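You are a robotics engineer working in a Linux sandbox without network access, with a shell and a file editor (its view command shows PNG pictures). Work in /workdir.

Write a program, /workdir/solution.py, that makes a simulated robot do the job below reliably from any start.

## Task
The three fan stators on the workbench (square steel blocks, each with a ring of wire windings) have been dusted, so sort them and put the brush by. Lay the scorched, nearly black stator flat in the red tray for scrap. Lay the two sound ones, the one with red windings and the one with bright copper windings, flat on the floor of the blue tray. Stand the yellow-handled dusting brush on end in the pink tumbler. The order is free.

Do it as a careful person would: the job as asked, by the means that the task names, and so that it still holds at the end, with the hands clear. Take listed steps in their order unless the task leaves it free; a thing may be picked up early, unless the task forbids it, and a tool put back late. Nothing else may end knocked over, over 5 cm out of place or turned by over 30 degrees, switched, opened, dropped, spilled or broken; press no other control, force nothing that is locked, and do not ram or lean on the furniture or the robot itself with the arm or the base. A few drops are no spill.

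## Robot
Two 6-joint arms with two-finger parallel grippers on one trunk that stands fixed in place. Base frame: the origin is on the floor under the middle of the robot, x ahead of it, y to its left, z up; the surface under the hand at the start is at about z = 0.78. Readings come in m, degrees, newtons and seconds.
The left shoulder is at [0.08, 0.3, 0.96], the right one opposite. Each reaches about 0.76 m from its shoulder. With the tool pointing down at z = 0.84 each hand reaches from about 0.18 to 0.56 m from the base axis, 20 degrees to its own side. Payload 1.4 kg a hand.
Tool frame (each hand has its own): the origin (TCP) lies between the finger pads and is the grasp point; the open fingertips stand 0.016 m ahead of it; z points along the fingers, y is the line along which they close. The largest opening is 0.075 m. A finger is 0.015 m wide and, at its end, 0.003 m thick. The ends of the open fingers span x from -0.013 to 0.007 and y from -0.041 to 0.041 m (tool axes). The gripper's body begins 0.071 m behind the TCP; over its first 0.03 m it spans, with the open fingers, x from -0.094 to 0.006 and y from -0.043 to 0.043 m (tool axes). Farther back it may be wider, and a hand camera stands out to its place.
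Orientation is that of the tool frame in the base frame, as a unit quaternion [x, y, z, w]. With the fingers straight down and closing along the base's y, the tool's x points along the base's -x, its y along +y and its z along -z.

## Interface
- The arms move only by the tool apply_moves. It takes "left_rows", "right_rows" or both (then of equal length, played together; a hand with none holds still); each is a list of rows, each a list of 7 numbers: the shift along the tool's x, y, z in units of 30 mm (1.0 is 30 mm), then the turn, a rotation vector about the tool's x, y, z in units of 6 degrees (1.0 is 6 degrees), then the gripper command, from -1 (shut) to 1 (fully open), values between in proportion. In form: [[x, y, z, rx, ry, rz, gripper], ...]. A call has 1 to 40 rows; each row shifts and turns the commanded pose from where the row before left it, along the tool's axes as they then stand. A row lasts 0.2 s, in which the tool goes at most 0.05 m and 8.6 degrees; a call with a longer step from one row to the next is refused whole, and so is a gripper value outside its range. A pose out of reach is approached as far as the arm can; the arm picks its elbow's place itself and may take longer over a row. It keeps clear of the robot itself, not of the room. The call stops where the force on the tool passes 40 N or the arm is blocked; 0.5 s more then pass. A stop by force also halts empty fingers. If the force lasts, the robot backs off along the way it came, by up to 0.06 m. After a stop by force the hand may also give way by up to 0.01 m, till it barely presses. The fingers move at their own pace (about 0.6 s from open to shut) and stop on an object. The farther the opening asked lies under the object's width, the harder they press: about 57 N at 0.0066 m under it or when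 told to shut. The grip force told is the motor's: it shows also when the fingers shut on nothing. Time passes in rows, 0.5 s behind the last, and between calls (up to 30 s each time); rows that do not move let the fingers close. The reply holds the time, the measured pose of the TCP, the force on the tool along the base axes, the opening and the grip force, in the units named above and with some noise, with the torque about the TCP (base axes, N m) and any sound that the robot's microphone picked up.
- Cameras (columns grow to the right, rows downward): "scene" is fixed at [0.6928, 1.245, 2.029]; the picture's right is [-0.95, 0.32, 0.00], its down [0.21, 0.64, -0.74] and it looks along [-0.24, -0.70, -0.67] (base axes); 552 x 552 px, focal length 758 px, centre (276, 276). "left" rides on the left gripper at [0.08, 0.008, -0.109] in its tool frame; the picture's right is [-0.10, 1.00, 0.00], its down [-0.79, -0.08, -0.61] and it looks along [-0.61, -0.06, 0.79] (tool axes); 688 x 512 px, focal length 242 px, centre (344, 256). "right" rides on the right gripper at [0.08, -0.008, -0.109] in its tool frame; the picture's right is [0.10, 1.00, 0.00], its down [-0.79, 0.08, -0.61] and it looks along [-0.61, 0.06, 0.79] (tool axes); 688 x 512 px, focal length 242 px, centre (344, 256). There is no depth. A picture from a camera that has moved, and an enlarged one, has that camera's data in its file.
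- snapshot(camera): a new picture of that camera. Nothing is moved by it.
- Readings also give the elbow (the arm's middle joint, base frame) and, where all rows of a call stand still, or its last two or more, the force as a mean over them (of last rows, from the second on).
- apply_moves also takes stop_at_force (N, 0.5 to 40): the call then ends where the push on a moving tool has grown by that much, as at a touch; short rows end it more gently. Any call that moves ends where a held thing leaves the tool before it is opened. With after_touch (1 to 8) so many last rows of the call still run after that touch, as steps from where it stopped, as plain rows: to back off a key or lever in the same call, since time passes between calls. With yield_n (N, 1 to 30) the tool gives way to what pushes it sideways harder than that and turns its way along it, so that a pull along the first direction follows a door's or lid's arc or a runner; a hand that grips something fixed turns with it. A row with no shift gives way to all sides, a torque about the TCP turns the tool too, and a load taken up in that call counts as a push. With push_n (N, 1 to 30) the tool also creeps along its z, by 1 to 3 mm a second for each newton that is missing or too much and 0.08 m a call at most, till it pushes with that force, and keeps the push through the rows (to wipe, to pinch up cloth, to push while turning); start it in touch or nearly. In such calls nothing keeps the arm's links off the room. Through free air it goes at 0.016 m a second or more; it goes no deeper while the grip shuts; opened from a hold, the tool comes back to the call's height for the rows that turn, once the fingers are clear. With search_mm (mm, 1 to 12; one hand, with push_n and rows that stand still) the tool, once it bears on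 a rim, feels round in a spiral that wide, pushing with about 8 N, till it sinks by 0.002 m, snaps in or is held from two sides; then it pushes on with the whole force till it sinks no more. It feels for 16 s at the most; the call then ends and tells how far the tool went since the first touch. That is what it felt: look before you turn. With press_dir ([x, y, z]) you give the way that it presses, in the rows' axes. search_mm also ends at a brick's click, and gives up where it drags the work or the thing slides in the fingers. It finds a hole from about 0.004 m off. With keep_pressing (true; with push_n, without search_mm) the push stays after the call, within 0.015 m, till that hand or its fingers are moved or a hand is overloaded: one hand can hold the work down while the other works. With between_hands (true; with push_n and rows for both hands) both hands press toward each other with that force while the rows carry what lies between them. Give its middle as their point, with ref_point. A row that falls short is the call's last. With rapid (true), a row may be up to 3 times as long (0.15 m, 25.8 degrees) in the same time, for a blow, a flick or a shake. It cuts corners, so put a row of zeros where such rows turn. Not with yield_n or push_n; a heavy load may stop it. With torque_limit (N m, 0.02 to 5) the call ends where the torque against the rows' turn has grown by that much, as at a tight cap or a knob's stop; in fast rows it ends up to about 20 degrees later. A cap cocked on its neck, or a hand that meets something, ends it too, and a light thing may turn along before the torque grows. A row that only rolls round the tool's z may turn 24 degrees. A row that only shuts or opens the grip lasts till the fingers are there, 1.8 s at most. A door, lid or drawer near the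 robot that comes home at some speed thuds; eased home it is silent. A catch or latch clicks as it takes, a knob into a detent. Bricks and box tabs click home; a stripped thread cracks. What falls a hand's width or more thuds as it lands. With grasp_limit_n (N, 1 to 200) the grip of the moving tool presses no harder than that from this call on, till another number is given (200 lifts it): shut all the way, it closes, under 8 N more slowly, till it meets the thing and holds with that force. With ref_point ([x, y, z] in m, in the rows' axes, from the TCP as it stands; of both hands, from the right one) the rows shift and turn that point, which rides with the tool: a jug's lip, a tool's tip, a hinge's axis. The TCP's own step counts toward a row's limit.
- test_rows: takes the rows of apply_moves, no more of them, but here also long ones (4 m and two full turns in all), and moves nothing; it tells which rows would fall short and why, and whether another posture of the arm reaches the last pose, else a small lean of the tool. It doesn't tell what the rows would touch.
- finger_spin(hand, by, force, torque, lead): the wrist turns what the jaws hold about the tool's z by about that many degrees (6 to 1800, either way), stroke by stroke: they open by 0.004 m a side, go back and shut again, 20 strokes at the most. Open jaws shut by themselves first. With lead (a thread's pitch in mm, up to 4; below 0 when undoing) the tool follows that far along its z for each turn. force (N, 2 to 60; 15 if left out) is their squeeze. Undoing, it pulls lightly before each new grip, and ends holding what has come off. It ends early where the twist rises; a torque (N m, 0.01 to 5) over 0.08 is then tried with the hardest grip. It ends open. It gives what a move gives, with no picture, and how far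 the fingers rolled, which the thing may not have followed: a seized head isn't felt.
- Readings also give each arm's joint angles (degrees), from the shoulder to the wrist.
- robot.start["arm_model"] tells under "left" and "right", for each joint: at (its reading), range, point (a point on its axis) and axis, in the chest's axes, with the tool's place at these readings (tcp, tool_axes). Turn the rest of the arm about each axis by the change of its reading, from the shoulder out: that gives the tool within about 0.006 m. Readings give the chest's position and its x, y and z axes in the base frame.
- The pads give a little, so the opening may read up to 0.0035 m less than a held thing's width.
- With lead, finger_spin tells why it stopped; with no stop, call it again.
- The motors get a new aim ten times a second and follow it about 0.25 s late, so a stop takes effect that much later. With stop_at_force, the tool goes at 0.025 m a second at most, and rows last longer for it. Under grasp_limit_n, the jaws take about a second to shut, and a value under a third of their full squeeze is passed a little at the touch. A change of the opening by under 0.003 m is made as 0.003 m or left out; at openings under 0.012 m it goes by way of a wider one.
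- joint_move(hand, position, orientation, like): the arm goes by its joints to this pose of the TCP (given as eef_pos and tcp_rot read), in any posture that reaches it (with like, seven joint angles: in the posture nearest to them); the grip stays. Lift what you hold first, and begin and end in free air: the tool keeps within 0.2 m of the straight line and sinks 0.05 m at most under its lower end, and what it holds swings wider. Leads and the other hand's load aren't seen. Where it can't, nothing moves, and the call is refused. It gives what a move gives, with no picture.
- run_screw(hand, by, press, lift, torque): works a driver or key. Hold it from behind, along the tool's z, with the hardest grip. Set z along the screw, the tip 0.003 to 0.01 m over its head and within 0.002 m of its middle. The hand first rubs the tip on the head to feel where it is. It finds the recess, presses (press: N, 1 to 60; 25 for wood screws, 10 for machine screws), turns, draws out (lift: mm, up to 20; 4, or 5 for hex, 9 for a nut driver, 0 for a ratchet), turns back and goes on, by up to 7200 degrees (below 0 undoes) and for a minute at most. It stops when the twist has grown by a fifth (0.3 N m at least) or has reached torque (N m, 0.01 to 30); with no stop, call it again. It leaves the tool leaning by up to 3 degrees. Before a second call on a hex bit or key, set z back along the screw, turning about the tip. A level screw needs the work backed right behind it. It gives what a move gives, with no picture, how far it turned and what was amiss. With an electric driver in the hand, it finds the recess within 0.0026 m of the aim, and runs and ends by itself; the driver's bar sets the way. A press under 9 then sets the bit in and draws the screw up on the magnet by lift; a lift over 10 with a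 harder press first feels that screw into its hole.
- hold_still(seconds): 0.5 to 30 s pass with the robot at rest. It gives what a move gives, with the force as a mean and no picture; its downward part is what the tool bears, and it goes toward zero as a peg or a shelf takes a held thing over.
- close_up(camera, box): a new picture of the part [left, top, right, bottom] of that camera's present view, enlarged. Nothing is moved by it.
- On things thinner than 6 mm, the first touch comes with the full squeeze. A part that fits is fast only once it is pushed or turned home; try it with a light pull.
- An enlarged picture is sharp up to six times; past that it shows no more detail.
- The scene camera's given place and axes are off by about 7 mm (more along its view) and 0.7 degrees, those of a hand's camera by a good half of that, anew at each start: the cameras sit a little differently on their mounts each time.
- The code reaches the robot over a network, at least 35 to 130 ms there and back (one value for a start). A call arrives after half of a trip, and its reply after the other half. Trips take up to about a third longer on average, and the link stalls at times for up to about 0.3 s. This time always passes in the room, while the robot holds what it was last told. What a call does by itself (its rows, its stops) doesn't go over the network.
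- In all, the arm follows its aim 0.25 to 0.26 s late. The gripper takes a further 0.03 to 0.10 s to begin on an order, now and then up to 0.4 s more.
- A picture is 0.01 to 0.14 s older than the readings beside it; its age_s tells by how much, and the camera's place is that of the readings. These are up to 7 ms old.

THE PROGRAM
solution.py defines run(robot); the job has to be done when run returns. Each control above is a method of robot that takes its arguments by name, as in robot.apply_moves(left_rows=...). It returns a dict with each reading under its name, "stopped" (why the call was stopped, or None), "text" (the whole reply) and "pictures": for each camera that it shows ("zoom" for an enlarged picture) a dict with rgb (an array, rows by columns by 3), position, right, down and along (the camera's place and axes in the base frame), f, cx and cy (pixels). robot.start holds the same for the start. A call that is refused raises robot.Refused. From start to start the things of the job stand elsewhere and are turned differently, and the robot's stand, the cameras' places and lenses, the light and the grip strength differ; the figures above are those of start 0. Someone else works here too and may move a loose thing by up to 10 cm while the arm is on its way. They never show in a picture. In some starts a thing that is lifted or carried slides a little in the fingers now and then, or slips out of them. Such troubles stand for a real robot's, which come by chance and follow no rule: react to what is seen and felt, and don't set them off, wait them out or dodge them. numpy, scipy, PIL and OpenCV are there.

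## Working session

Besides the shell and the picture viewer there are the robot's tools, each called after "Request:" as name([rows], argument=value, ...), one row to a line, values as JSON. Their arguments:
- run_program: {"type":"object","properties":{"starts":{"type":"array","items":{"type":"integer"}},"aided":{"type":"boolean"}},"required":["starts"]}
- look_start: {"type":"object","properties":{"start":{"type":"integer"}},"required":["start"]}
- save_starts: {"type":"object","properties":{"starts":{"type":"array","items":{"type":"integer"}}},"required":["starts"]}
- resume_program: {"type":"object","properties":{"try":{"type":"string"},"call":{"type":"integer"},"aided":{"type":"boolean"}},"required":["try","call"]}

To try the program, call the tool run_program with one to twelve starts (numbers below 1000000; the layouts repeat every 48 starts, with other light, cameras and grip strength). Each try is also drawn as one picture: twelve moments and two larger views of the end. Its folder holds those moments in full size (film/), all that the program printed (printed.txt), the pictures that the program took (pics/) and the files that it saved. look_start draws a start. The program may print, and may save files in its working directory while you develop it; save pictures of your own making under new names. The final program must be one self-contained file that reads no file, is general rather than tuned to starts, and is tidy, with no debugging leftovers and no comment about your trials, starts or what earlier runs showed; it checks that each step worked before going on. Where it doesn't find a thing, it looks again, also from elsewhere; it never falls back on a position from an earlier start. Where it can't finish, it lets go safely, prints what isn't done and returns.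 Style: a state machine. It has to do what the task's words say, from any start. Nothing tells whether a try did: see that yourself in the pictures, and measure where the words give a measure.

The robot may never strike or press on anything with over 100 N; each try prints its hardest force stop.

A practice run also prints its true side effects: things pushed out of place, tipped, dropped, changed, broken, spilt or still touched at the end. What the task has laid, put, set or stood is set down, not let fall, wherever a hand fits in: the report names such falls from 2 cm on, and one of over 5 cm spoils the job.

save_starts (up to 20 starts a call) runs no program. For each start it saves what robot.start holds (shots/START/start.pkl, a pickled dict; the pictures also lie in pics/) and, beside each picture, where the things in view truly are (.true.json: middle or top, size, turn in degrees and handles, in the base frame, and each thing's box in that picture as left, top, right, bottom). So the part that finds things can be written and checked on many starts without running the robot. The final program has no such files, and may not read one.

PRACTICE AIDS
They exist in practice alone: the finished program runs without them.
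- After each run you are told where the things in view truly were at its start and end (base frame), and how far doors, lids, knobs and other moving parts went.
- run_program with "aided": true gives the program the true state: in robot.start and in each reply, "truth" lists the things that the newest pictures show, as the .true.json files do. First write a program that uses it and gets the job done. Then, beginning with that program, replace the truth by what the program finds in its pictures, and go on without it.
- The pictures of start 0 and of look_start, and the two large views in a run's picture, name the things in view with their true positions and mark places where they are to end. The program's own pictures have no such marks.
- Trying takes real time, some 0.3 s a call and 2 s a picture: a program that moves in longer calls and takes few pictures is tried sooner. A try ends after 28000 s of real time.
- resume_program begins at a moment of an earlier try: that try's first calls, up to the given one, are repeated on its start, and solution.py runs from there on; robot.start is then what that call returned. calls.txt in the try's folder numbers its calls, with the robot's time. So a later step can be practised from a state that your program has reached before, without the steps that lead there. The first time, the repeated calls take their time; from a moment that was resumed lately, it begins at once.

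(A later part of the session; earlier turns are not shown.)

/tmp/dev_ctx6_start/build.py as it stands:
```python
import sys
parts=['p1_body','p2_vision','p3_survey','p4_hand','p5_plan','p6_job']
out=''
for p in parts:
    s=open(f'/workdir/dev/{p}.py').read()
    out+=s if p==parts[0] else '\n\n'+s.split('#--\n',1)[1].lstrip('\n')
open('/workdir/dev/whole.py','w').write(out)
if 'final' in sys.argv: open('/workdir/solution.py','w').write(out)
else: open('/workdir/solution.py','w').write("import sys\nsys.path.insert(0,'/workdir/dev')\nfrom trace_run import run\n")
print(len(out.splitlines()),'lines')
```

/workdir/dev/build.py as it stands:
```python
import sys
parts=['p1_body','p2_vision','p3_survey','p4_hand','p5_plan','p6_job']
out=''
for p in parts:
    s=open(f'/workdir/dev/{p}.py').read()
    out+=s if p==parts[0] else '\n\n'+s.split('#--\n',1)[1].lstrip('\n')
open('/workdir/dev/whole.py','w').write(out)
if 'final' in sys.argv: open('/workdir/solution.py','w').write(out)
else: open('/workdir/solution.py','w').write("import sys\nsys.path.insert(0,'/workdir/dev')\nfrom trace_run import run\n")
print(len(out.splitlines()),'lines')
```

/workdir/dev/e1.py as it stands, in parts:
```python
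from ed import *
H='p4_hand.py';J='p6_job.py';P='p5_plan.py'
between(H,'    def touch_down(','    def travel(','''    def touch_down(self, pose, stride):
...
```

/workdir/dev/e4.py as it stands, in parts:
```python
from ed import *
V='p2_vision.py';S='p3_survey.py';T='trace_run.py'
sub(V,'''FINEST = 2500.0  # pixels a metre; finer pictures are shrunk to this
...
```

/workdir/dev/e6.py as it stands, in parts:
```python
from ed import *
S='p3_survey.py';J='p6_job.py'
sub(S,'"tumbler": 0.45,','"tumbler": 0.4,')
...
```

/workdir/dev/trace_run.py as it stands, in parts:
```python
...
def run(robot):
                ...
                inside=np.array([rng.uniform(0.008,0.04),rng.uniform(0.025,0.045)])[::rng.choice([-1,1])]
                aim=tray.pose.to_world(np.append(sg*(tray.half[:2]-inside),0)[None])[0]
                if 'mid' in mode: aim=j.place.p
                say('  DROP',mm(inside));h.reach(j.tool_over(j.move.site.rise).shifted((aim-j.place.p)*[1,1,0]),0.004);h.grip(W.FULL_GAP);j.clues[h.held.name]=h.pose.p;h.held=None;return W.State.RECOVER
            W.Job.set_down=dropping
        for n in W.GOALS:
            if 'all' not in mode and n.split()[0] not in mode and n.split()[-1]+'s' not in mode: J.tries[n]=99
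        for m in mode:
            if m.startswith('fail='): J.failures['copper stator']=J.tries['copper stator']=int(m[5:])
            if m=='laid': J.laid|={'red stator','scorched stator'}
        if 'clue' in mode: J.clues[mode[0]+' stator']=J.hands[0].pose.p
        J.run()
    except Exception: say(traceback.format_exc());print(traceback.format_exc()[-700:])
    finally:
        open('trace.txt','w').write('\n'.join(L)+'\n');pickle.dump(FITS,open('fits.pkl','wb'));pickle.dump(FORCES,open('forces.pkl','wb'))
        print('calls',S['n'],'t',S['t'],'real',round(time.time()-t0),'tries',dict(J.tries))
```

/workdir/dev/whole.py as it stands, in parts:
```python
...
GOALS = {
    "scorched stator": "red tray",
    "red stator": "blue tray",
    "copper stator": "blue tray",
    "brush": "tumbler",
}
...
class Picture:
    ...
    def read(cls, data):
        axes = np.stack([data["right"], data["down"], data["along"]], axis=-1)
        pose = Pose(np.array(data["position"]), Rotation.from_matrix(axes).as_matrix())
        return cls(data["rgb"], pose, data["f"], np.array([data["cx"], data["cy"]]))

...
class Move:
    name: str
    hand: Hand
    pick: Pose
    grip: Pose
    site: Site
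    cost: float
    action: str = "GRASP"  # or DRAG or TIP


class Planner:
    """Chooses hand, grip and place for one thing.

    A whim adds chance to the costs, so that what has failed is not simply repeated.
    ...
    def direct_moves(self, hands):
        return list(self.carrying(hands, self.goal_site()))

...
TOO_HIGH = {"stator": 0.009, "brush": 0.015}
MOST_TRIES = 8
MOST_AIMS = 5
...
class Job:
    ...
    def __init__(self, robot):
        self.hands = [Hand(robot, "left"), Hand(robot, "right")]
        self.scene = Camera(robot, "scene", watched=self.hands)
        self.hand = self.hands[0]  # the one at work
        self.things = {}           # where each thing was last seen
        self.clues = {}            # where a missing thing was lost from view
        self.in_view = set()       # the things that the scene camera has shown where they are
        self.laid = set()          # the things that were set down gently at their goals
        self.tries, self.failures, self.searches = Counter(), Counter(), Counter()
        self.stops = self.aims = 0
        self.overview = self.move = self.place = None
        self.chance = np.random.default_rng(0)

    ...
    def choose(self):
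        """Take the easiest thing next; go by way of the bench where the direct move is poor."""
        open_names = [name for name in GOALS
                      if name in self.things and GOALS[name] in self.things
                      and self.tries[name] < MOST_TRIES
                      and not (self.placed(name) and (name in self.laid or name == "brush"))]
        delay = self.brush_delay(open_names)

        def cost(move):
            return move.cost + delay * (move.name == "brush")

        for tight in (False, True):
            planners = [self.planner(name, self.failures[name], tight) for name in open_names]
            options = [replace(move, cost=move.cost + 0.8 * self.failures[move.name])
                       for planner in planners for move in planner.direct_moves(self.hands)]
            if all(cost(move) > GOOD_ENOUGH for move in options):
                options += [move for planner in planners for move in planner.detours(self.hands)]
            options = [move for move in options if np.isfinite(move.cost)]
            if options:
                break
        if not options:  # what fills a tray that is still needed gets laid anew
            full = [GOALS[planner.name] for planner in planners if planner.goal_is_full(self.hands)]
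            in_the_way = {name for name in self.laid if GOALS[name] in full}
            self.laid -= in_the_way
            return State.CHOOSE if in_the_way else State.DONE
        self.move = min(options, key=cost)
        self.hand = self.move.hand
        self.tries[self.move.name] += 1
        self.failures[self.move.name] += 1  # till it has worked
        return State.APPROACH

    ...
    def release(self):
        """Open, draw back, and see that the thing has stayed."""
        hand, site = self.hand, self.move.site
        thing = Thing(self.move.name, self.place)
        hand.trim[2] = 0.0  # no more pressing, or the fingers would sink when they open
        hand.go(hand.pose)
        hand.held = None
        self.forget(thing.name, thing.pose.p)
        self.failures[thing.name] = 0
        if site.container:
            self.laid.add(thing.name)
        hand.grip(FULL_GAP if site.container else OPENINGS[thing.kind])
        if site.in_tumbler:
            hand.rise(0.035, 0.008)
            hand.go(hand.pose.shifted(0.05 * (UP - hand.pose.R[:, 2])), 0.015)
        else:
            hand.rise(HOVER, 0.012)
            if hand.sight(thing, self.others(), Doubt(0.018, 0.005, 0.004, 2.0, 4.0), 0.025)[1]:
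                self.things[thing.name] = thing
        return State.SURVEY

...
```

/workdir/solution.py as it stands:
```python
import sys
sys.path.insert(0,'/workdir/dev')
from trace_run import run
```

```bash
cd /workdir/dev; python3 - <<'E'
def rep(f,a,b):
    s=open(f).read(); assert s.count(a)==1,(f,a,s.count(a)); open(f,'w').write(s.replace(a,b))
rep('p5_plan.py','''    action: str = "GRASP"  # or DRAG or TIP
''','''    action: str = "GRASP"  # or DRAG or TIP

    @property
    def manner(self):
        return "DIRECT" if self.site.container else self.action
''')
rep('p6_job.py','''        self.tries, self.failures, self.searches = Counter(), Counter(), Counter()
''','''        self.tried = {name: [] for name in GOALS}  # the manners of its moves since a thing was last set down
        self.tries, self.searches = Counter(), Counter()
''')
rep('p6_job.py','MOST_TRIES = 8','MOST_TRIES = 10')
rep('p6_job.py','''        """Take the easiest thing next; go by way of the bench where the direct move is poor."""
''','''        """Take the easiest thing next; go by way of the bench where the direct move is poor.

        A manner of moving a thing costs more each time that it is repeated.
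        """
''')
rep('p6_job.py','''            return move.cost + delay * (move.name == "brush")
''','''            return move.cost + 0.8 * self.tried[move.name].count(move.manner) + delay * (move.name == "brush")
''')
rep('p6_job.py','''            planners = [self.planner(name, self.failures[name], tight) for name in open_names]
            options = [replace(move, cost=move.cost + 0.8 * self.failures[move.name])
                       for planner in planners for move in planner.direct_moves(self.hands)]
''','''            planners = [self.planner(name, len(self.tried[name]), tight) for name in open_names]
            options = [move for planner in planners for move in planner.direct_moves(self.hands)]
''')
rep('p6_job.py','''        self.failures[self.move.name] += 1  # till it has worked
''','''        self.tried[self.move.name].append(self.move.manner)
''')
rep('p6_job.py','''        self.failures[thing.name] = 0
''','''        self.tried[thing.name].clear()
''')
rep('trace_run.py',"J.failures['copper stator']=J.tries['copper stator']=int(m[5:])","J.tries['copper stator']=int(m[5:]);J.tried['copper stator']=['DIRECT']+['DRAG']*(int(m[5:])-1)")
E
grep -n "failures" p*_*.py; python3 build.py; awk 'length>112' whole.py | head; python3 -m pyflakes whole.py 2>&1 | head
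```

```text
p6_job.py:83:    def planner(self, name, failures, tight):
p6_job.py:85:            return 0.6 * max(failures - 1, 0) * self.chance.random(shape)
1986 lines
python3.13: No module named pyflakes
```

Request:
resume_program(try="063_start5094", call=197, aided=true)

```text
start 5094: the program ran to its end; ended at 280 s after 57 calls; force stops 0; side effects: none; picture: runs/068_start5094/film.png
truly, at the start (base frame, m): scorched fan stator middle [0.347, 0.056, 0.802], turned 91.0 degrees; red tray top [0.489, 0.176, 0.783], turned -4.0 degrees; red fan stator middle [0.578, -0.245, 0.799], turned -44.0 degrees; blue tray top [0.395, -0.262, 0.783], turned 59.0 degrees; copper fan stator middle [0.592, -0.075, 0.804], turned 35.0 degrees; yellow dusting brush middle [0.378, -0.11, 0.785], turned 0.0 degrees; pink tumbler middle [0.452, 0.026, 0.829], turned 125.0 degrees; blue tray middle [0.395, -0.262, 0.794], turned 59.0 degrees; red tray middle [0.489, 0.176, 0.805], turned -4.0 degrees; stator bolt middle [0.567, 0.3, 0.783], turned -130.0 degrees; fan rotor middle [0.617, 0.201, 0.796], turned -70.0 degrees; stator bolt middle [0.635, 0.333, 0.783], turned -60.0 degrees; fan regulator board middle [0.63, -0.425, 0.788], turned -86.0 degrees; fan capacitor middle [0.6, 0.49, 0.787], turned -30.0 degrees; hank of copper wire middle [0.765, -0.195, 0.786], turned -80.0 degrees; hank of burnt wire middle [0.795, -0.275, 0.786], turned -80.0 degrees
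truly, at the end (base frame, m): scorched fan stator middle [0.495, 0.174, 0.805], turned 130.0 degrees; red tray top [0.489, 0.176, 0.783], turned -4.0 degrees; red fan stator middle [0.41, -0.228, 0.802], turned -30.0 degrees; blue tray top [0.395, -0.262, 0.783], turned 59.0 degrees; copper fan stator middle [0.373, -0.296, 0.806], turned 61.0 degrees; yellow dusting brush middle [0.378, -0.11, 0.785], turned 0.0 degrees; pink tumbler middle [0.452, 0.026, 0.829], turned 125.0 degrees; blue tray middle [0.395, -0.262, 0.794], turned 59.0 degrees
truly, parts that move: test key slides from 0 (shut) to 2 (open) mm: -0 at the start, -0 to -0 on the way, -0 at the end; tester power key slides from 0 (shut) to 2 (open) mm: -0 at the start, -0 to -0 on the way, -0 at the end
Not done: the brush is not in the tumbler
calls 53 t 277.8 real 46 tries {'scorched stator': 99, 'red stator': 99, 'brush': 99, 'copper stator': 5}
```

```bash
cd /workdir/runs/068_start5094; grep -E "direct|detours|move " trace.txt | sed 's/np.float64//g' | cut -c1-170
```

```text
 12 232.5   direct copper stator [(inf), (1.6)] goal 0.7
 12 232.5   move copper stator right cost 1.6 lean 35 grip [0,0,4]  to blue tray
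```

```bash
cd /workdir/dev; echo all > mode.txt; python3 - <<'E'
def rep(f,a,b):
    s=open(f).read(); assert s.count(a)==1,(f,a,s.count(a)); open(f,'w').write(s.replace(a,b))
rep('p6_job.py','''        self.tried = {name: [] for name in GOALS}  # the manners of its moves since a thing was last set down
''','''        self.tried = {name: [] for name in GOALS}  # manners of moving tried since it was last set down
''')
rep('p6_job.py','''            return move.cost + 0.8 * self.tried[move.name].count(move.manner) + delay * (move.name == "brush")
''','''            repeats = self.tried[move.name].count(move.manner)
            return move.cost + 0.8 * repeats + delay * (move.name == "brush")
''')
E
python3 build.py final; cp ../solution.py final_v4.py.txt; awk '{print length}' ../solution.py | sort -n | tail -1; diff final_v3.py.txt final_v4.py.txt; cd ..; python3 -c "import solution; print(solution.run)"; rm -rf __pycache__
```

```text
1987 lines
110
1360a1361,1364
>     @property
>     def manner(self):
>         return "DIRECT" if self.site.container else self.action
> 
1540c1544
< MOST_TRIES = 8
---
> MOST_TRIES = 10
1581c1585,1586
<         self.tries, self.failures, self.searches = Counter(), Counter(), Counter()
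---
>         self.tried = {name: [] for name in GOALS}  # manners of moving tried since it was last set down
>         self.tries, self.searches = Counter(), Counter()
1690c1695,1698
<         """Take the easiest thing next; go by way of the bench where the direct move is poor."""
---
>         """Take the easiest thing next; go by way of the bench where the direct move is poor.
> 
>         A manner of moving a thing costs more each time that it is repeated.
>         """
1698c1706,1707
<             return move.cost + delay * (move.name == "brush")
---
>             repeats = self.tried[move.name].count(move.manner)
>             return move.cost + 0.8 * repeats + delay * (move.name == "brush")
1701,1703c1710,1711
<             planners = [self.planner(name, self.failures[name], tight) for name in open_names]
<             options = [replace(move, cost=move.cost + 0.8 * self.failures[move.name])
<                        for planner in planners for move in planner.direct_moves(self.hands)]
---
>             planners = [self.planner(name, len(self.tried[name]), tight) for name in open_names]
>             options = [move for planner in planners for move in planner.direct_moves(self.hands)]
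1717c1725
<         self.failures[self.move.name] += 1  # till it has worked
---
>         self.tried[self.move.name].append(self.move.manner)
1940c1948
<         self.failures[thing.name] = 0
---
>         self.tried[thing.name].clear()
<function run at 0x7f02fcb1d940>
```

Request:
run_program(starts=[5096,5097,5098,5099,5100,5101,5102,5103,5104,5105,5106,5107])

```text
start 5096: the program ran to its end; ended at 218 s after 192 calls; force stops 0; side effects: none; picture: runs/069_start5096/film.png
truly, at the start (base frame, m): scorched fan stator middle [0.402, 0.041, 0.802], turned -156.0 degrees; red tray top [0.486, 0.277, 0.783], turned 108.0 degrees; red fan stator middle [0.554, -0.134, 0.799], turned 106.0 degrees; blue tray top [0.46, -0.322, 0.783], turned 20.0 degrees; copper fan stator middle [0.675, -0.042, 0.804], turned 110.0 degrees; yellow dusting brush middle [0.42, -0.068, 0.785], turned -9.0 degrees; pink tumbler middle [0.503, 0.068, 0.829], turned -107.0 degrees; blue tray middle [0.46, -0.322, 0.794], turned 20.0 degrees; red tray middle [0.486, 0.277, 0.805], turned 108.0 degrees; stator bolt middle [0.617, 0.35, 0.783], turned -130.0 degrees; fan rotor middle [0.667, 0.251, 0.796], turned -70.0 degrees; fan regulator board middle [0.68, -0.375, 0.788], turned -86.0 degrees; stator bolt middle [0.685, 0.383, 0.783], turned -60.0 degrees; stator bolt middle [0.663, 0.447, 0.783], turned 20.0 degrees; stator bolt middle [0.699, 0.475, 0.783], turned -15.0 degrees; fan capacitor middle [0.65, 0.54, 0.787], turned -30.0 degrees
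truly, at the end (base frame, m): scorched fan stator middle [0.482, 0.278, 0.805], turned -118.0 degrees; red tray top [0.486, 0.277, 0.783], turned 108.0 degrees; red fan stator middle [0.501, -0.306, 0.802], turned 114.0 degrees; blue tray top [0.46, -0.322, 0.783], turned 20.0 degrees; copper fan stator middle [0.42, -0.336, 0.806], turned 110.0 degrees; yellow dusting brush middle [0.517, 0.065, 0.859], turned 20.0 degrees; pink tumbler middle [0.504, 0.069, 0.829], turned -107.0 degrees
truly, parts that move: test key slides from 0 (shut) to 2 (open) mm: -0 at the start, -0 to -0 on the way, -0 at the end; bench scale tare button slides from 0 (shut) to 2 (open) mm: -0 at the start, -0 to -0 on the way, -0 at the end; tester power key slides from 0 (shut) to 2 (open) mm: -0 at the start, -0 to -0 on the way, -0 at the end
All done.

start 5097: the program ran to its end; ended at 207 s after 181 calls; force stops 0; side effects: none; picture: runs/069_start5097/film.png
truly, at the start (base frame, m): scorched fan stator middle [0.394, 0.042, 0.802], turned 46.0 degrees; red tray top [0.344, 0.361, 0.783], turned 102.0 degrees; red fan stator middle [0.56, -0.118, 0.799], turned -171.0 degrees; blue tray top [0.329, -0.341, 0.783], turned 92.0 degrees; copper fan stator middle [0.532, -0.029, 0.804], turned -111.0 degrees; yellow dusting brush middle [0.311, -0.057, 0.785], turned -5.0 degrees; pink tumbler middle [0.571, 0.101, 0.829], turned 48.0 degrees; red tray middle [0.344, 0.361, 0.805], turned 102.0 degrees; blue tray middle [0.329, -0.341, 0.794], turned 92.0 degrees; stator bolt middle [0.517, 0.35, 0.783], turned -130.0 degrees; fan rotor middle [0.567, 0.251, 0.796], turned -70.0 degrees; fan regulator board middle [0.58, -0.375, 0.788], turned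 -86.0 degrees; stator bolt middle [0.585, 0.383, 0.783], turned -60.0 degrees; fan capacitor middle [0.55, 0.54, 0.787], turned -30.0 degrees; hank of copper wire middle [0.715, -0.145, 0.786], turned -80.0 degrees; hank of burnt wire middle [0.745, -0.225, 0.786], turned -80.0 degrees
truly, at the end (base frame, m): scorched fan stator middle [0.346, 0.361, 0.805], turned 104.0 degrees; red tray top [0.344, 0.361, 0.783], turned 102.0 degrees; red fan stator middle [0.326, -0.302, 0.802], turned 93.0 degrees; blue tray top [0.329, -0.341, 0.783], turned 92.0 degrees; copper fan stator middle [0.33, -0.381, 0.806], turned 91.0 degrees; yellow dusting brush middle [0.554, 0.1, 0.862], turned -177.0 degrees; pink tumbler middle [0.572, 0.103, 0.829], turned 48.0 degrees; red tray middle [0.344, 0.361, 0.805], turned 102.0 degrees; blue tray middle [0.329, -0.341, 0.794], turned 92.0 degrees
truly, parts that move: bench scale tare button slides from 0 (shut) to 2 (open) mm: -0 at the start, -0 to -0 on the way, -0 at the end; test key slides from 0 (shut) to 2 (open) mm: -0 at the start, -0 to -0 on the way, -0 at the end; tester power key slides from 0 (shut) to 2 (open) mm: -0 at the start, -0 to -0 on the way, -0 at the end
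All done.

start 5098: the program ran to its end; ended at 205 s after 203 calls; force stops 0; side effects: none; picture: runs/069_start5098/film.png
truly, at the start (base frame, m): scorched fan stator middle [0.228, -0.199, 0.802], turned 53.0 degrees; red tray top [0.43, -0.136, 0.783], turned -140.0 degrees; red fan stator middle [0.243, -0.425, 0.799], turned -28.0 degrees; blue tray top [0.002, -0.497, 0.783], turned 30.0 degrees; copper fan stator middle [0.385, -0.425, 0.804], turned 93.0 degrees; yellow dusting brush middle [0.201, -0.283, 0.785], turned -41.0 degrees; pink tumbler middle [0.353, -0.268, 0.829], turned -166.0 degrees; red tray middle [0.43, -0.136, 0.805], turned -140.0 degrees; blue tray middle [0.002, -0.497, 0.794], turned 30.0 degrees; hank of copper wire middle [0.403, -0.608, 0.786], turned -125.0 degrees; fan rotor middle [0.578, -0.223, 0.796], turned -115.0 degrees; fan regulator board middle [0.145, -0.675, 0.788], turned -131.0 degrees; test key middle [0.537, -0.568, 0.832], slid to -0.0 (shut 0.0, open 0.002); stator bolt middle [0.613, -0.118, 0.783], turned -175.0 degrees; tester power key middle [0.573, -0.604, 0.832], slid to -0.0 (shut 0.0, open 0.002)
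truly, at the end (base frame, m): scorched fan stator middle [0.052, -0.499, 0.805], turned -60.0 degrees; red tray top [0.43, -0.136, 0.783], turned -140.0 degrees; red fan stator middle [-0.04, -0.523, 0.802], turned 117.0 degrees; copper fan stator middle [0.425, -0.144, 0.806], turned 130.0 degrees; yellow dusting brush middle [0.346, -0.283, 0.862], turned -120.0 degrees; pink tumbler middle [0.356, -0.267, 0.829], turned -166.0 degrees; fan regulator board middle [0.145, -0.675, 0.788], turned -131.0 degrees; blue tray middle [0.002, -0.497, 0.794], turned 30.0 degrees; hank of copper wire middle [0.403, -0.608, 0.786], turned -125.0 degrees; hank of burnt wire middle [0.368, -0.686, 0.786], turned -125.0 degrees; lead of the bench iron middle [0.195, -0.83, 0.786]; bench scale tare button middle [0.395, -0.756, 0.799], slid to -0.0 (shut 0.0, open 0.002); test key middle [0.537, -0.568, 0.832], slid to -0.0 (shut 0.0, open 0.002); station power key middle [0.339, -0.905, 0.87], slid to -0.0 (shut 0.0, open 0.002); blue soldering iron middle [0.178, -0.949, 0.822], turned -45.0 degrees
truly, parts that move: test key slides from 0 (shut) to 2 (open) mm: -0 at the start, -0 to -0 on the way, -0 at the end; tester power key slides from 0 (shut) to 2 (open) mm: -0 at the start, -0 to -0 on the way, -0 at the end; bench scale tare button slides from 0 (shut) to 2 (open) mm: -0 at the start, -0 to -0 on the way, -0 at the end; station power key slides from 0 (shut) to 2 (open) mm: -0 at the start, -0 to -0 on the way, -0 at the end
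All done.

start 5099: the program ran to its end; ended at 192 s after 179 calls; force stops 0; side effects: none; picture: runs/069_start5099/film.png
truly, at the start (base frame, m): scorched fan stator middle [0.373, -0.011, 0.802], turned 19.0 degrees; red tray top [0.407, 0.286, 0.783], turned -177.0 degrees; red fan stator middle [0.57, -0.194, 0.799], turned 36.0 degrees; blue tray top [0.459, -0.38, 0.783], turned 102.0 degrees; copper fan stator middle [0.613, -0.054, 0.804], turned 14.0 degrees; yellow dusting brush middle [0.412, -0.116, 0.785], turned 156.0 degrees; pink tumbler middle [0.564, 0.079, 0.829], turned -99.0 degrees; red tray middle [0.407, 0.286, 0.805], turned -177.0 degrees; blue tray middle [0.459, -0.38, 0.794], turned 102.0 degrees; stator bolt middle [0.567, 0.3, 0.783], turned -130.0 degrees; fan rotor middle [0.617, 0.201, 0.796], turned -70.0 degrees; stator bolt middle [0.635, 0.333, 0.783], turned -60.0 degrees; fan regulator board middle [0.63, -0.425, 0.788], turned -86.0 degrees; fan capacitor middle [0.6, 0.49, 0.787], turned -30.0 degrees; hank of copper wire middle [0.765, -0.195, 0.786], turned -80.0 degrees; hank of burnt wire middle [0.795, -0.275, 0.786], turned -80.0 degrees
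truly, at the end (base frame, m): scorched fan stator middle [0.409, 0.284, 0.805], turned 92.0 degrees; red tray top [0.407, 0.286, 0.783], turned -177.0 degrees; red fan stator middle [0.468, -0.416, 0.802], turned -80.0 degrees; copper fan stator middle [0.45, -0.339, 0.806], turned -79.0 degrees; yellow dusting brush middle [0.579, 0.091, 0.862], turned 37.0 degrees; pink tumbler middle [0.564, 0.079, 0.829], turned -99.0 degrees; blue tray middle [0.459, -0.38, 0.794], turned 102.0 degrees; red tray middle [0.407, 0.286, 0.805], turned -177.0 degrees
truly, parts that move: test key slides from 0 (shut) to 2 (open) mm: -0 at the start, -0 to -0 on the way, -0 at the end; bench scale tare button slides from 0 (shut) to 2 (open) mm: -0 at the start, -0 to -0 on the way, -0 at the end; tester power key slides from 0 (shut) to 2 (open) mm: -0 at the start, -0 to -0 on the way, -0 at the end
All done.

start 5100: the program ran to its end; ended at 232 s after 214 calls; force stops 0; side effects: none; picture: runs/069_start5100/film.png
truly, at the start (base frame, m): scorched fan stator middle [0.433, 0.069, 0.802], turned -110.0 degrees; red tray top [0.465, 0.332, 0.783], turned -37.0 degrees; red fan stator middle [0.59, -0.19, 0.799], turned 95.0 degrees; blue tray top [0.415, -0.307, 0.783], turned -77.0 degrees; copper fan stator middle [0.601, -0.066, 0.804], turned 145.0 degrees; yellow dusting brush middle [0.434, -0.083, 0.785], turned 129.0 degrees; pink tumbler middle [0.607, 0.094, 0.829], turned -115.0 degrees; blue tray middle [0.415, -0.307, 0.794], turned -77.0 degrees; red tray middle [0.465, 0.332, 0.805], turned -37.0 degrees; stator bolt middle [0.617, 0.35, 0.783], turned -130.0 degrees; fan rotor middle [0.667, 0.251, 0.796], turned -70.0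 degrees; fan regulator board middle [0.68, -0.375, 0.788], turned -86.0 degrees; stator bolt middle [0.685, 0.383, 0.783], turned -60.0 degrees; fan capacitor middle [0.65, 0.54, 0.787], turned -30.0 degrees
truly, at the end (base frame, m): scorched fan stator middle [0.463, 0.333, 0.805], turned -126.0 degrees; red tray top [0.465, 0.332, 0.783], turned -37.0 degrees; red fan stator middle [0.426, -0.345, 0.802], turned 11.0 degrees; copper fan stator middle [0.408, -0.263, 0.806], turned 11.0 degrees; yellow dusting brush middle [0.589, 0.09, 0.862], turned -170.0 degrees; pink tumbler middle [0.607, 0.094, 0.829], turned -115.0 degrees; blue tray middle [0.415, -0.307, 0.794], turned -77.0 degrees
truly, parts that move: station power key slides from 0 (shut) to 2 (open) mm: -0 at the start, -0 to -0 on the way, -0 at the end; tester power key slides from 0 (shut) to 2 (open) mm: -0 at the start, -0 to -0 on the way, -0 at the end; test key slides from 0 (shut) to 2 (open) mm: -0 at the start, -0 to -0 on the way, -0 at the end
All done.

start 5101: the program ran to its end; ended at 211 s after 179 calls; force stops 0; side effects: none; picture: runs/069_start5101/film.png
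truly, at the start (base frame, m): scorched fan stator middle [0.451, 0.087, 0.802], turned 53.0 degrees; red tray top [0.348, 0.262, 0.783], turned 160.0 degrees; red fan stator middle [0.536, -0.124, 0.799], turned 88.0 degrees; blue tray top [0.392, -0.37, 0.783], turned -15.0 degrees; copper fan stator middle [0.537, -0.021, 0.804], turned -8.0 degrees; yellow dusting brush middle [0.316, -0.049, 0.785], turned 86.0 degrees; pink tumbler middle [0.595, 0.097, 0.829], turned -133.0 degrees; red tray middle [0.348, 0.262, 0.805], turned 160.0 degrees; blue tray middle [0.392, -0.37, 0.794], turned -15.0 degrees; stator bolt middle [0.517, 0.35, 0.783], turned -130.0 degrees; fan rotor middle [0.567, 0.251, 0.796], turned -70.0 degrees; fan regulator board middle [0.58, -0.375, 0.788], turned -86.0 degrees; stator bolt middle [0.585, 0.383, 0.783], turned -60.0 degrees; stator bolt middle [0.563, 0.447, 0.783], turned 20.0 degrees; fan capacitor middle [0.55, 0.54, 0.787], turned -30.0 degrees; hank of copper wire middle [0.715, -0.145, 0.786], turned -80.0 degrees
truly, at the end (base frame, m): scorched fan stator middle [0.339, 0.26, 0.805], turned 70.0 degrees; red tray top [0.348, 0.262, 0.783], turned 160.0 degrees; red fan stator middle [0.43, -0.382, 0.802], turned 75.0 degrees; blue tray top [0.392, -0.37, 0.783], turned -15.0 degrees; copper fan stator middle [0.354, -0.364, 0.806], turned -15.0 degrees; yellow dusting brush middle [0.594, 0.083, 0.863], turned -110.0 degrees; pink tumbler middle [0.595, 0.097, 0.829], turned -133.0 degrees; blue tray middle [0.392, -0.37, 0.794], turned -15.0 degrees; red tray middle [0.348, 0.262, 0.805], turned 160.0 degrees
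truly, parts that move: bench scale tare button slides from 0 (shut) to 2 (open) mm: -0 at the start, -0 to -0 on the way, -0 at the end; test key slides from 0 (shut) to 2 (open) mm: -0 at the start, -0 to -0 on the way, -0 at the end; tester power key slides from 0 (shut) to 2 (open) mm: -0 at the start, -0 to -0 on the way, -0 at the end
All done.

start 5102: the program ran to its end; ended at 223 s after 204 calls; force stops 0; side effects: none; picture: runs/069_start5102/film.png
truly, at the start (base frame, m): scorched fan stator middle [0.369, 0.125, 0.802], turned -14.0 degrees; red tray top [0.387, 0.303, 0.783], turned 131.0 degrees; red fan stator middle [0.596, -0.122, 0.799], turned -105.0 degrees; blue tray top [0.381, -0.216, 0.783], turned -95.0 degrees; copper fan stator middle [0.438, -0.028, 0.804], turned -107.0 degrees; yellow dusting brush middle [0.395, 0.049, 0.785], turned -6.0 degrees; pink tumbler middle [0.621, 0.128, 0.829], turned -63.0 degrees; red tray middle [0.387, 0.303, 0.805], turned 131.0 degrees; blue tray middle [0.381, -0.216, 0.794], turned -95.0 degrees; fan rotor middle [0.617, 0.301, 0.796], turned -70.0 degrees; fan regulator board middle [0.63, -0.325, 0.788], turned -86.0 degrees; fan capacitor middle [0.6, 0.59, 0.787], turned -30.0 degrees; lead of the bench iron middle [0.775, -0.399, 0.786]; hank of burnt wire middle [0.795, -0.175, 0.786], turned -80.0 degrees; hank of copper wire middle [0.765, -0.095, 0.786], turned -80.0 degrees
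truly, at the end (base frame, m): scorched fan stator middle [0.386, 0.304, 0.805], turned 41.0 degrees; red tray top [0.387, 0.303, 0.783], turned 131.0 degrees; red fan stator middle [0.376, -0.266, 0.802], turned -7.0 degrees; blue tray top [0.381, -0.216, 0.783], turned -95.0 degrees; copper fan stator middle [0.383, -0.173, 0.806], turned -95.0 degrees; yellow dusting brush middle [0.638, 0.138, 0.862], turned 39.0 degrees; pink tumbler middle [0.623, 0.127, 0.829], turned -63.0 degrees; red tray middle [0.387, 0.303, 0.805], turned 131.0 degrees
truly, parts that move: test key slides from 0 (shut) to 2 (open) mm: -0 at the start, -0 to -0 on the way, -0 at the end; tester power key slides from 0 (shut) to 2 (open) mm: -0 at the start, -0 to -0 on the way, -0 at the end; bench scale tare button slides from 0 (shut) to 2 (open) mm: -0 at the start, -0 to -0 on the way, -0 at the end; third right small parts cabinet drawer slides from 0 (shut) to 125 (open) mm: 0 at the start, 0 to 0 on the way, 0 at the end; bottom right small parts cabinet drawer slides from 0 (shut) to 125 (open) mm: 0 at the start, 0 to 0 on the way, 0 at the end
All done.

start 5103: the program ran to its end; ended at 321 s after 304 calls; force stops 0; side effects: none; picture: runs/069_start5103/film.png
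truly, at the start (base frame, m): scorched fan stator middle [0.532, 0.043, 0.802], turned -101.0 degrees; red tray top [0.426, 0.297, 0.783], turned 62.0 degrees; red fan stator middle [0.677, -0.236, 0.799], turned 53.0 degrees; blue tray top [0.45, -0.267, 0.783], turned -87.0 degrees; copper fan stator middle [0.571, -0.043, 0.804], turned -80.0 degrees; yellow dusting brush middle [0.428, -0.11, 0.785], turned 0.0 degrees; pink tumbler middle [0.672, -0.026, 0.829], turned -45.0 degrees; red tray middle [0.426, 0.297, 0.805], turned 62.0 degrees; blue tray middle [0.45, -0.267, 0.794], turned -87.0 degrees; stator bolt middle [0.617, 0.3, 0.783], turned -130.0 degrees; fan rotor middle [0.667, 0.201, 0.796], turned -70.0 degrees; stator bolt middle [0.663, 0.397, 0.783], turned 20.0 degrees; stator bolt middle [0.685, 0.333, 0.783], turned -60.0 degrees; fan regulator board middle [0.68, -0.425, 0.788], turned -86.0 degrees; stator bolt middle [0.699, 0.425, 0.783], turned -15.0 degrees; hank of copper wire middle [0.815, -0.195, 0.786], turned -80.0 degrees
truly, at the end (base frame, m): scorched fan stator middle [0.427, 0.299, 0.805], turned -28.0 degrees; red tray top [0.426, 0.297, 0.783], turned 63.0 degrees; red fan stator middle [0.451, -0.23, 0.802], turned 93.0 degrees; blue tray top [0.45, -0.267, 0.783], turned -87.0 degrees; copper fan stator middle [0.45, -0.306, 0.806], turned -176.0 degrees; yellow dusting brush middle [0.69, -0.036, 0.862], turned -41.0 degrees; pink tumbler middle [0.675, -0.024, 0.829], turned -45.0 degrees
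truly, parts that move: test key slides from 0 (shut) to 2 (open) mm: -0 at the start, -0 to -0 on the way, -0 at the end; tester power key slides from 0 (shut) to 2 (open) mm: -0 at the start, -0 to -0 on the way, -0 at the end; station power key slides from 0 (shut) to 2 (open) mm: -0 at the start, -0 to -0 on the way, -0 at the end; bottom right small parts cabinet drawer slides from 0 (shut) to 125 (open) mm: 0 at the start, 0 to 0 on the way, 0 at the end; third right small parts cabinet drawer slides from 0 (shut) to 125 (open) mm: 0 at the start, 0 to 0 on the way, 0 at the end; bench scale tare button slides from 0 (shut) to 2 (open) mm: -0 at the start, -0 to -0 on the way, -0 at the end
All done.

start 5104: the program ran to its end; ended at 198 s after 173 calls; force stops 0; side effects: none; picture: runs/069_start5104/film.png
truly, at the start (base frame, m): scorched fan stator middle [0.312, 0.146, 0.802], turned -172.0 degrees; red tray top [0.408, 0.35, 0.783], turned 11.0 degrees; red fan stator middle [0.565, -0.037, 0.799], turned 26.0 degrees; blue tray top [0.398, -0.263, 0.783], turned 177.0 degrees; copper fan stator middle [0.393, -0.009, 0.804], turned 43.0 degrees; yellow dusting brush middle [0.287, 0.004, 0.785], turned -109.0 degrees; pink tumbler middle [0.435, 0.168, 0.829], turned 136.0 degrees; red tray middle [0.408, 0.35, 0.805], turned 11.0 degrees; blue tray middle [0.398, -0.263, 0.794], turned 177.0 degrees; fan rotor middle [0.567, 0.301, 0.796], turned -70.0 degrees; fan regulator board middle [0.58, -0.325, 0.788], turned -86.0 degrees; stator bolt middle [0.563, 0.497, 0.783], turned 20.0 degrees; stator bolt middle [0.599, 0.525, 0.783], turned -15.0 degrees; fan capacitor middle [0.55, 0.59, 0.787], turned -30.0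 degrees; lead of the bench iron middle [0.725, -0.399, 0.786]; hank of burnt wire middle [0.745, -0.175, 0.786], turned -80.0 degrees
truly, at the end (base frame, m): scorched fan stator middle [0.406, 0.35, 0.805], turned -170.0 degrees; red tray top [0.408, 0.35, 0.783], turned 10.0 degrees; red fan stator middle [0.366, -0.26, 0.802], turned -4.0 degrees; blue tray top [0.398, -0.263, 0.783], turned 177.0 degrees; copper fan stator middle [0.44, -0.266, 0.806], turned -93.0 degrees; yellow dusting brush middle [0.418, 0.168, 0.862], turned 177.0 degrees; pink tumbler middle [0.436, 0.167, 0.829], turned 137.0 degrees; red tray middle [0.408, 0.35, 0.805], turned 10.0 degrees
truly, parts that move: bench scale tare button slides from 0 (shut) to 2 (open) mm: -0 at the start, -0 to -0 on the way, -0 at the end; test key slides from 0 (shut) to 2 (open) mm: -0 at the start, -0 to -0 on the way, -0 at the end; tester power key slides from 0 (shut) to 2 (open) mm: -0 at the start, -0 to -0 on the way, -0 at the end; station power key slides from 0 (shut) to 2 (open) mm: -0 at the start, -0 to -0 on the way, -0 at the end
All done.

start 5105: the program ran to its end; ended at 247 s after 229 calls; force stops 0; side effects: none; picture: runs/069_start5105/film.png
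truly, at the start (base frame, m): scorched fan stator middle [0.421, 0.046, 0.802], turned -51.0 degrees; red tray top [0.385, 0.28, 0.783], turned -45.0 degrees; red fan stator middle [0.619, -0.148, 0.799], turned 170.0 degrees; blue tray top [0.428, -0.336, 0.783], turned -169.0 degrees; copper fan stator middle [0.501, -0.1, 0.804], turned 164.0 degrees; yellow dusting brush middle [0.359, -0.136, 0.785], turned 38.0 degrees; pink tumbler middle [0.647, 0.102, 0.829], turned 56.0 degrees; red tray middle [0.385, 0.28, 0.805], turned -45.0 degrees; blue tray middle [0.428, -0.336, 0.794], turned -169.0 degrees; stator bolt middle [0.567, 0.35, 0.783], turned -130.0 degrees; fan rotor middle [0.617, 0.251, 0.796], turned -70.0 degrees; fan regulator board middle [0.63, -0.375, 0.788], turned -86.0 degrees; stator bolt middle [0.635, 0.383, 0.783], turned -60.0 degrees; fan capacitor middle [0.6, 0.54, 0.787], turned -30.0 degrees; hank of copper wire middle [0.765, -0.145, 0.786], turned -80.0 degrees; hank of burnt wire middle [0.795, -0.225, 0.786], turned -80.0 degrees
truly, at the end (base frame, m): scorched fan stator middle [0.387, 0.274, 0.805], turned 45.0 degrees; red tray top [0.385, 0.28, 0.783], turned -45.0 degrees; red fan stator middle [0.383, -0.343, 0.802], turned -168.0 degrees; blue tray top [0.428, -0.336, 0.783], turned -168.0 degrees; copper fan stator middle [0.47, -0.33, 0.806], turned -170.0 degrees; yellow dusting brush middle [0.642, 0.093, 0.858], turned -124.0 degrees; pink tumbler middle [0.648, 0.103, 0.829], turned 56.0 degrees; blue tray middle [0.428, -0.336, 0.794], turned -168.0 degrees; red tray middle [0.385, 0.28, 0.805], turned -45.0 degrees
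truly, parts that move: test key slides from 0 (shut) to 2 (open) mm: -0 at the start, -0 to -0 on the way, -0 at the end; tester power key slides from 0 (shut) to 2 (open) mm: -0 at the start, -0 to -0 on the way, -0 at the end; bottom right small parts cabinet drawer slides from 0 (shut) to 125 (open) mm: 0 at the start, 0 to 0 on the way, 0 at the end; third right small parts cabinet drawer slides from 0 (shut) to 125 (open) mm: 0 at the start, 0 to 0 on the way, 0 at the end
Stopped in CARRY: Stopped('stopped in row 6 (left hand): the held thing left the tool; the commanded pose is now the measured one')
All done.

start 5106: the program ran to its end; ended at 354 s after 364 calls; force stops 0; side effects: none; picture: runs/069_start5106/film.png
truly, at the start (base frame, m): scorched fan stator middle [0.377, 0.045, 0.802], turned 78.0 degrees; red tray top [0.406, 0.239, 0.783], turned -104.0 degrees; red fan stator middle [0.564, -0.167, 0.799], turned -9.0 degrees; blue tray top [0.382, -0.338, 0.783], turned 166.0 degrees; copper fan stator middle [0.567, -0.077, 0.804], turned -100.0 degrees; yellow dusting brush middle [0.416, -0.123, 0.785], turned 29.0 degrees; pink tumbler middle [0.501, 0.047, 0.829], turned -89.0 degrees; blue tray middle [0.382, -0.338, 0.794], turned 166.0 degrees; red tray middle [0.406, 0.239, 0.805], turned -104.0 degrees; stator bolt middle [0.517, 0.3, 0.783], turned -130.0 degrees; fan rotor middle [0.567, 0.201, 0.796], turned -70.0 degrees; stator bolt middle [0.585, 0.333, 0.783], turned -60.0 degrees; fan regulator board middle [0.58, -0.425, 0.788], turned -86.0 degrees; fan capacitor middle [0.55, 0.49, 0.787], turned -30.0 degrees; hank of copper wire middle [0.715, -0.195, 0.786], turned -80.0 degrees; hank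 of burnt wire middle [0.745, -0.275, 0.786], turned -80.0 degrees
truly, at the end (base frame, m): scorched fan stator middle [0.408, 0.242, 0.805], turned 76.0 degrees; red tray top [0.406, 0.239, 0.783], turned -104.0 degrees; red fan stator middle [0.373, -0.342, 0.802], turned -14.0 degrees; blue tray top [0.357, -0.334, 0.783], turned 166.0 degrees; copper fan stator middle [0.292, -0.32, 0.806], turned -104.0 degrees; yellow dusting brush middle [0.486, 0.048, 0.864], turned -168.0 degrees; pink tumbler middle [0.501, 0.047, 0.829], turned -89.0 degrees; blue tray middle [0.357, -0.334, 0.794], turned 166.0 degrees
truly, parts that move: bench scale tare button slides from 0 (shut) to 2 (open) mm: -0 at the start, -0 to -0 on the way, -0 at the end; test key slides from 0 (shut) to 2 (open) mm: -0 at the start, -0 to -0 on the way, -0 at the end; tester power key slides from 0 (shut) to 2 (open) mm: -0 at the start, -0 to -0 on the way, -0 at the end
All done.

start 5107: the program ran to its end; ended at 236 s after 207 calls; force stops 0; side effects: none; picture: runs/069_start5107/film.png
truly, at the start (base frame, m): scorched fan stator middle [0.308, -0.042, 0.802], turned 76.0 degrees; red tray top [0.397, 0.293, 0.783], turned -24.0 degrees; red fan stator middle [0.561, -0.225, 0.799], turned 95.0 degrees; blue tray top [0.305, -0.415, 0.783], turned 92.0 degrees; copper fan stator middle [0.472, -0.134, 0.804], turned -87.0 degrees; yellow dusting brush middle [0.401, -0.113, 0.785], turned -85.0 degrees; pink tumbler middle [0.479, 0.132, 0.829], turned 171.0 degrees; red tray middle [0.397, 0.293, 0.805], turned -24.0 degrees; stator bolt middle [0.517, 0.3, 0.783], turned -130.0 degrees; blue tray middle [0.305, -0.415, 0.794], turned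 92.0 degrees; fan rotor middle [0.567, 0.201, 0.796], turned -70.0 degrees; stator bolt middle [0.585, 0.333, 0.783], turned -60.0 degrees; fan regulator board middle [0.58, -0.425, 0.788], turned -86.0 degrees; fan capacitor middle [0.55, 0.49, 0.787], turned -30.0 degrees; hank of copper wire middle [0.715, -0.195, 0.786], turned -80.0 degrees; hank of burnt wire middle [0.745, -0.275, 0.786], turned -80.0 degrees
truly, at the end (base frame, m): scorched fan stator middle [0.393, 0.293, 0.805], turned 156.0 degrees; red tray top [0.397, 0.293, 0.783], turned -24.0 degrees; red fan stator middle [0.3, -0.379, 0.802], turned 5.0 degrees; blue tray top [0.305, -0.415, 0.783], turned 92.0 degrees; copper fan stator middle [0.304, -0.453, 0.806], turned -178.0 degrees; yellow dusting brush middle [0.462, 0.125, 0.862], turned -157.0 degrees; pink tumbler middle [0.479, 0.132, 0.829], turned 171.0 degrees; blue tray middle [0.305, -0.415, 0.794], turned 92.0 degrees; red tray middle [0.397, 0.293, 0.805], turned -24.0 degrees
truly, parts that move: bench scale tare button slides from 0 (shut) to 2 (open) mm: -0 at the start, -0 to -0 on the way, -0 at the end; station power key slides from 0 (shut) to 2 (open) mm: -0 at the start, -0 to -0 on the way, -0 at the end; test key slides from 0 (shut) to 2 (open) mm: -0 at the start, -0 to -0 on the way, -0 at the end; tester power key slides from 0 (shut) to 2 (open) mm: -0 at the start, -0 to -0 on the way, -0 at the end
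Stopped in LIFT: Stopped('stopped in row 7 (right hand): the held thing left the tool; the commanded pose is now the measured one')
All done.
```

```bash
cd /workdir/runs/069_start5098; ls pics | grep png | head -24 | tr '\n' ' '; python3 - <<'E'
import cv2,numpy as np,glob
fs=sorted(glob.glob('pics/*.png'))
sc=[f for f in fs if 'scene' in f]
z=[f for f in fs if 'zoom' in f][:12]
top=[cv2.resize(cv2.imread(sc[1]),(552,552)),cv2.resize(cv2.imread(sc[-1]),(552,552))]
ims=[]
for f in z:
    im=cv2.resize(cv2.imread(f),(184,184));cv2.putText(im,f[5:8],(4,16),0,0.5,(0,255,255),1);ims.append(im)
M=np.vstack([np.hstack(top)]+[np.hstack(ims[r*6:r*6+6]) for r in range(2)])
cv2.imwrite('/workdir/view/f5098.png',M)
E
grep -n "def winding_colour" -A28 /workdir/dev/p2_vision.py; grep -n "def colour_cast" -A14 /workdir/dev/p2_vision.py
```

```text
000_left.png 000_right.png 000_scene.png 007_scene.png 008_scene.png 009_zoom.png 010_zoom.png 011_zoom.png 012_zoom.png 013_zoom.png 014_zoom.png 015_zoom.png 016_zoom.png 019_right.png 021_zoom.png 024_zoom.png 034_zoom.png 036_zoom.png 037_zoom.png 038_right.png 040_zoom.png 052_zoom.png 055_scene.png 056_zoom.png 401:def winding_colour(view, stator):
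402-    """How brightly a stator's windings glow beside the bench, and how red they are."""
403-    windings = stator_marks(stator.half, stator.pose.to_local(view.eye))[0]
404-    points = stator.pose.to_world(windings.points)
405-    pixels = view.picture.project(points[view.shows(points) | ~view.shows(points).any()])[None]
406-    return np.array([np.median(view.sample(name, pixels, 1.0)) for name in ("glow", "hue")])
60:def colour_cast(picture):
61-    """A camera's cast in red, green and blue, by the commonest colour where the bench must be."""
62-    x, y = grid(np.arange(0.3, 0.75, 0.02), np.arange(-0.55, 0.55, 0.02))
63-    pixels = picture.project(np.stack([x, y, 0 * x + BENCH], axis=-1)).astype(int)
64-    column, row = pixels[((pixels >= 0) & (pixels < picture.size)).all(axis=-1)].T
65-    tints = light_and_tint(blur(picture.rgb, 1.5))[1][row, column]
66-    alike = norm(tints[:, None] - tints) < 0.05
67-    votes = alike.sum(axis=1) * np.exp(-(norm(tints - WOOD) / 0.075) ** 2)
68-    if votes.max(initial=0) < 3:
69-        return np.ones(3, np.float32)
70-    red, blue = np.median(tints[alike[votes.argmax()]], axis=0) - WOOD
71-    return np.exp([red, 0, blue], dtype=np.float32)
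72-
73-
74-def feature_maps(rgb, mm):
```

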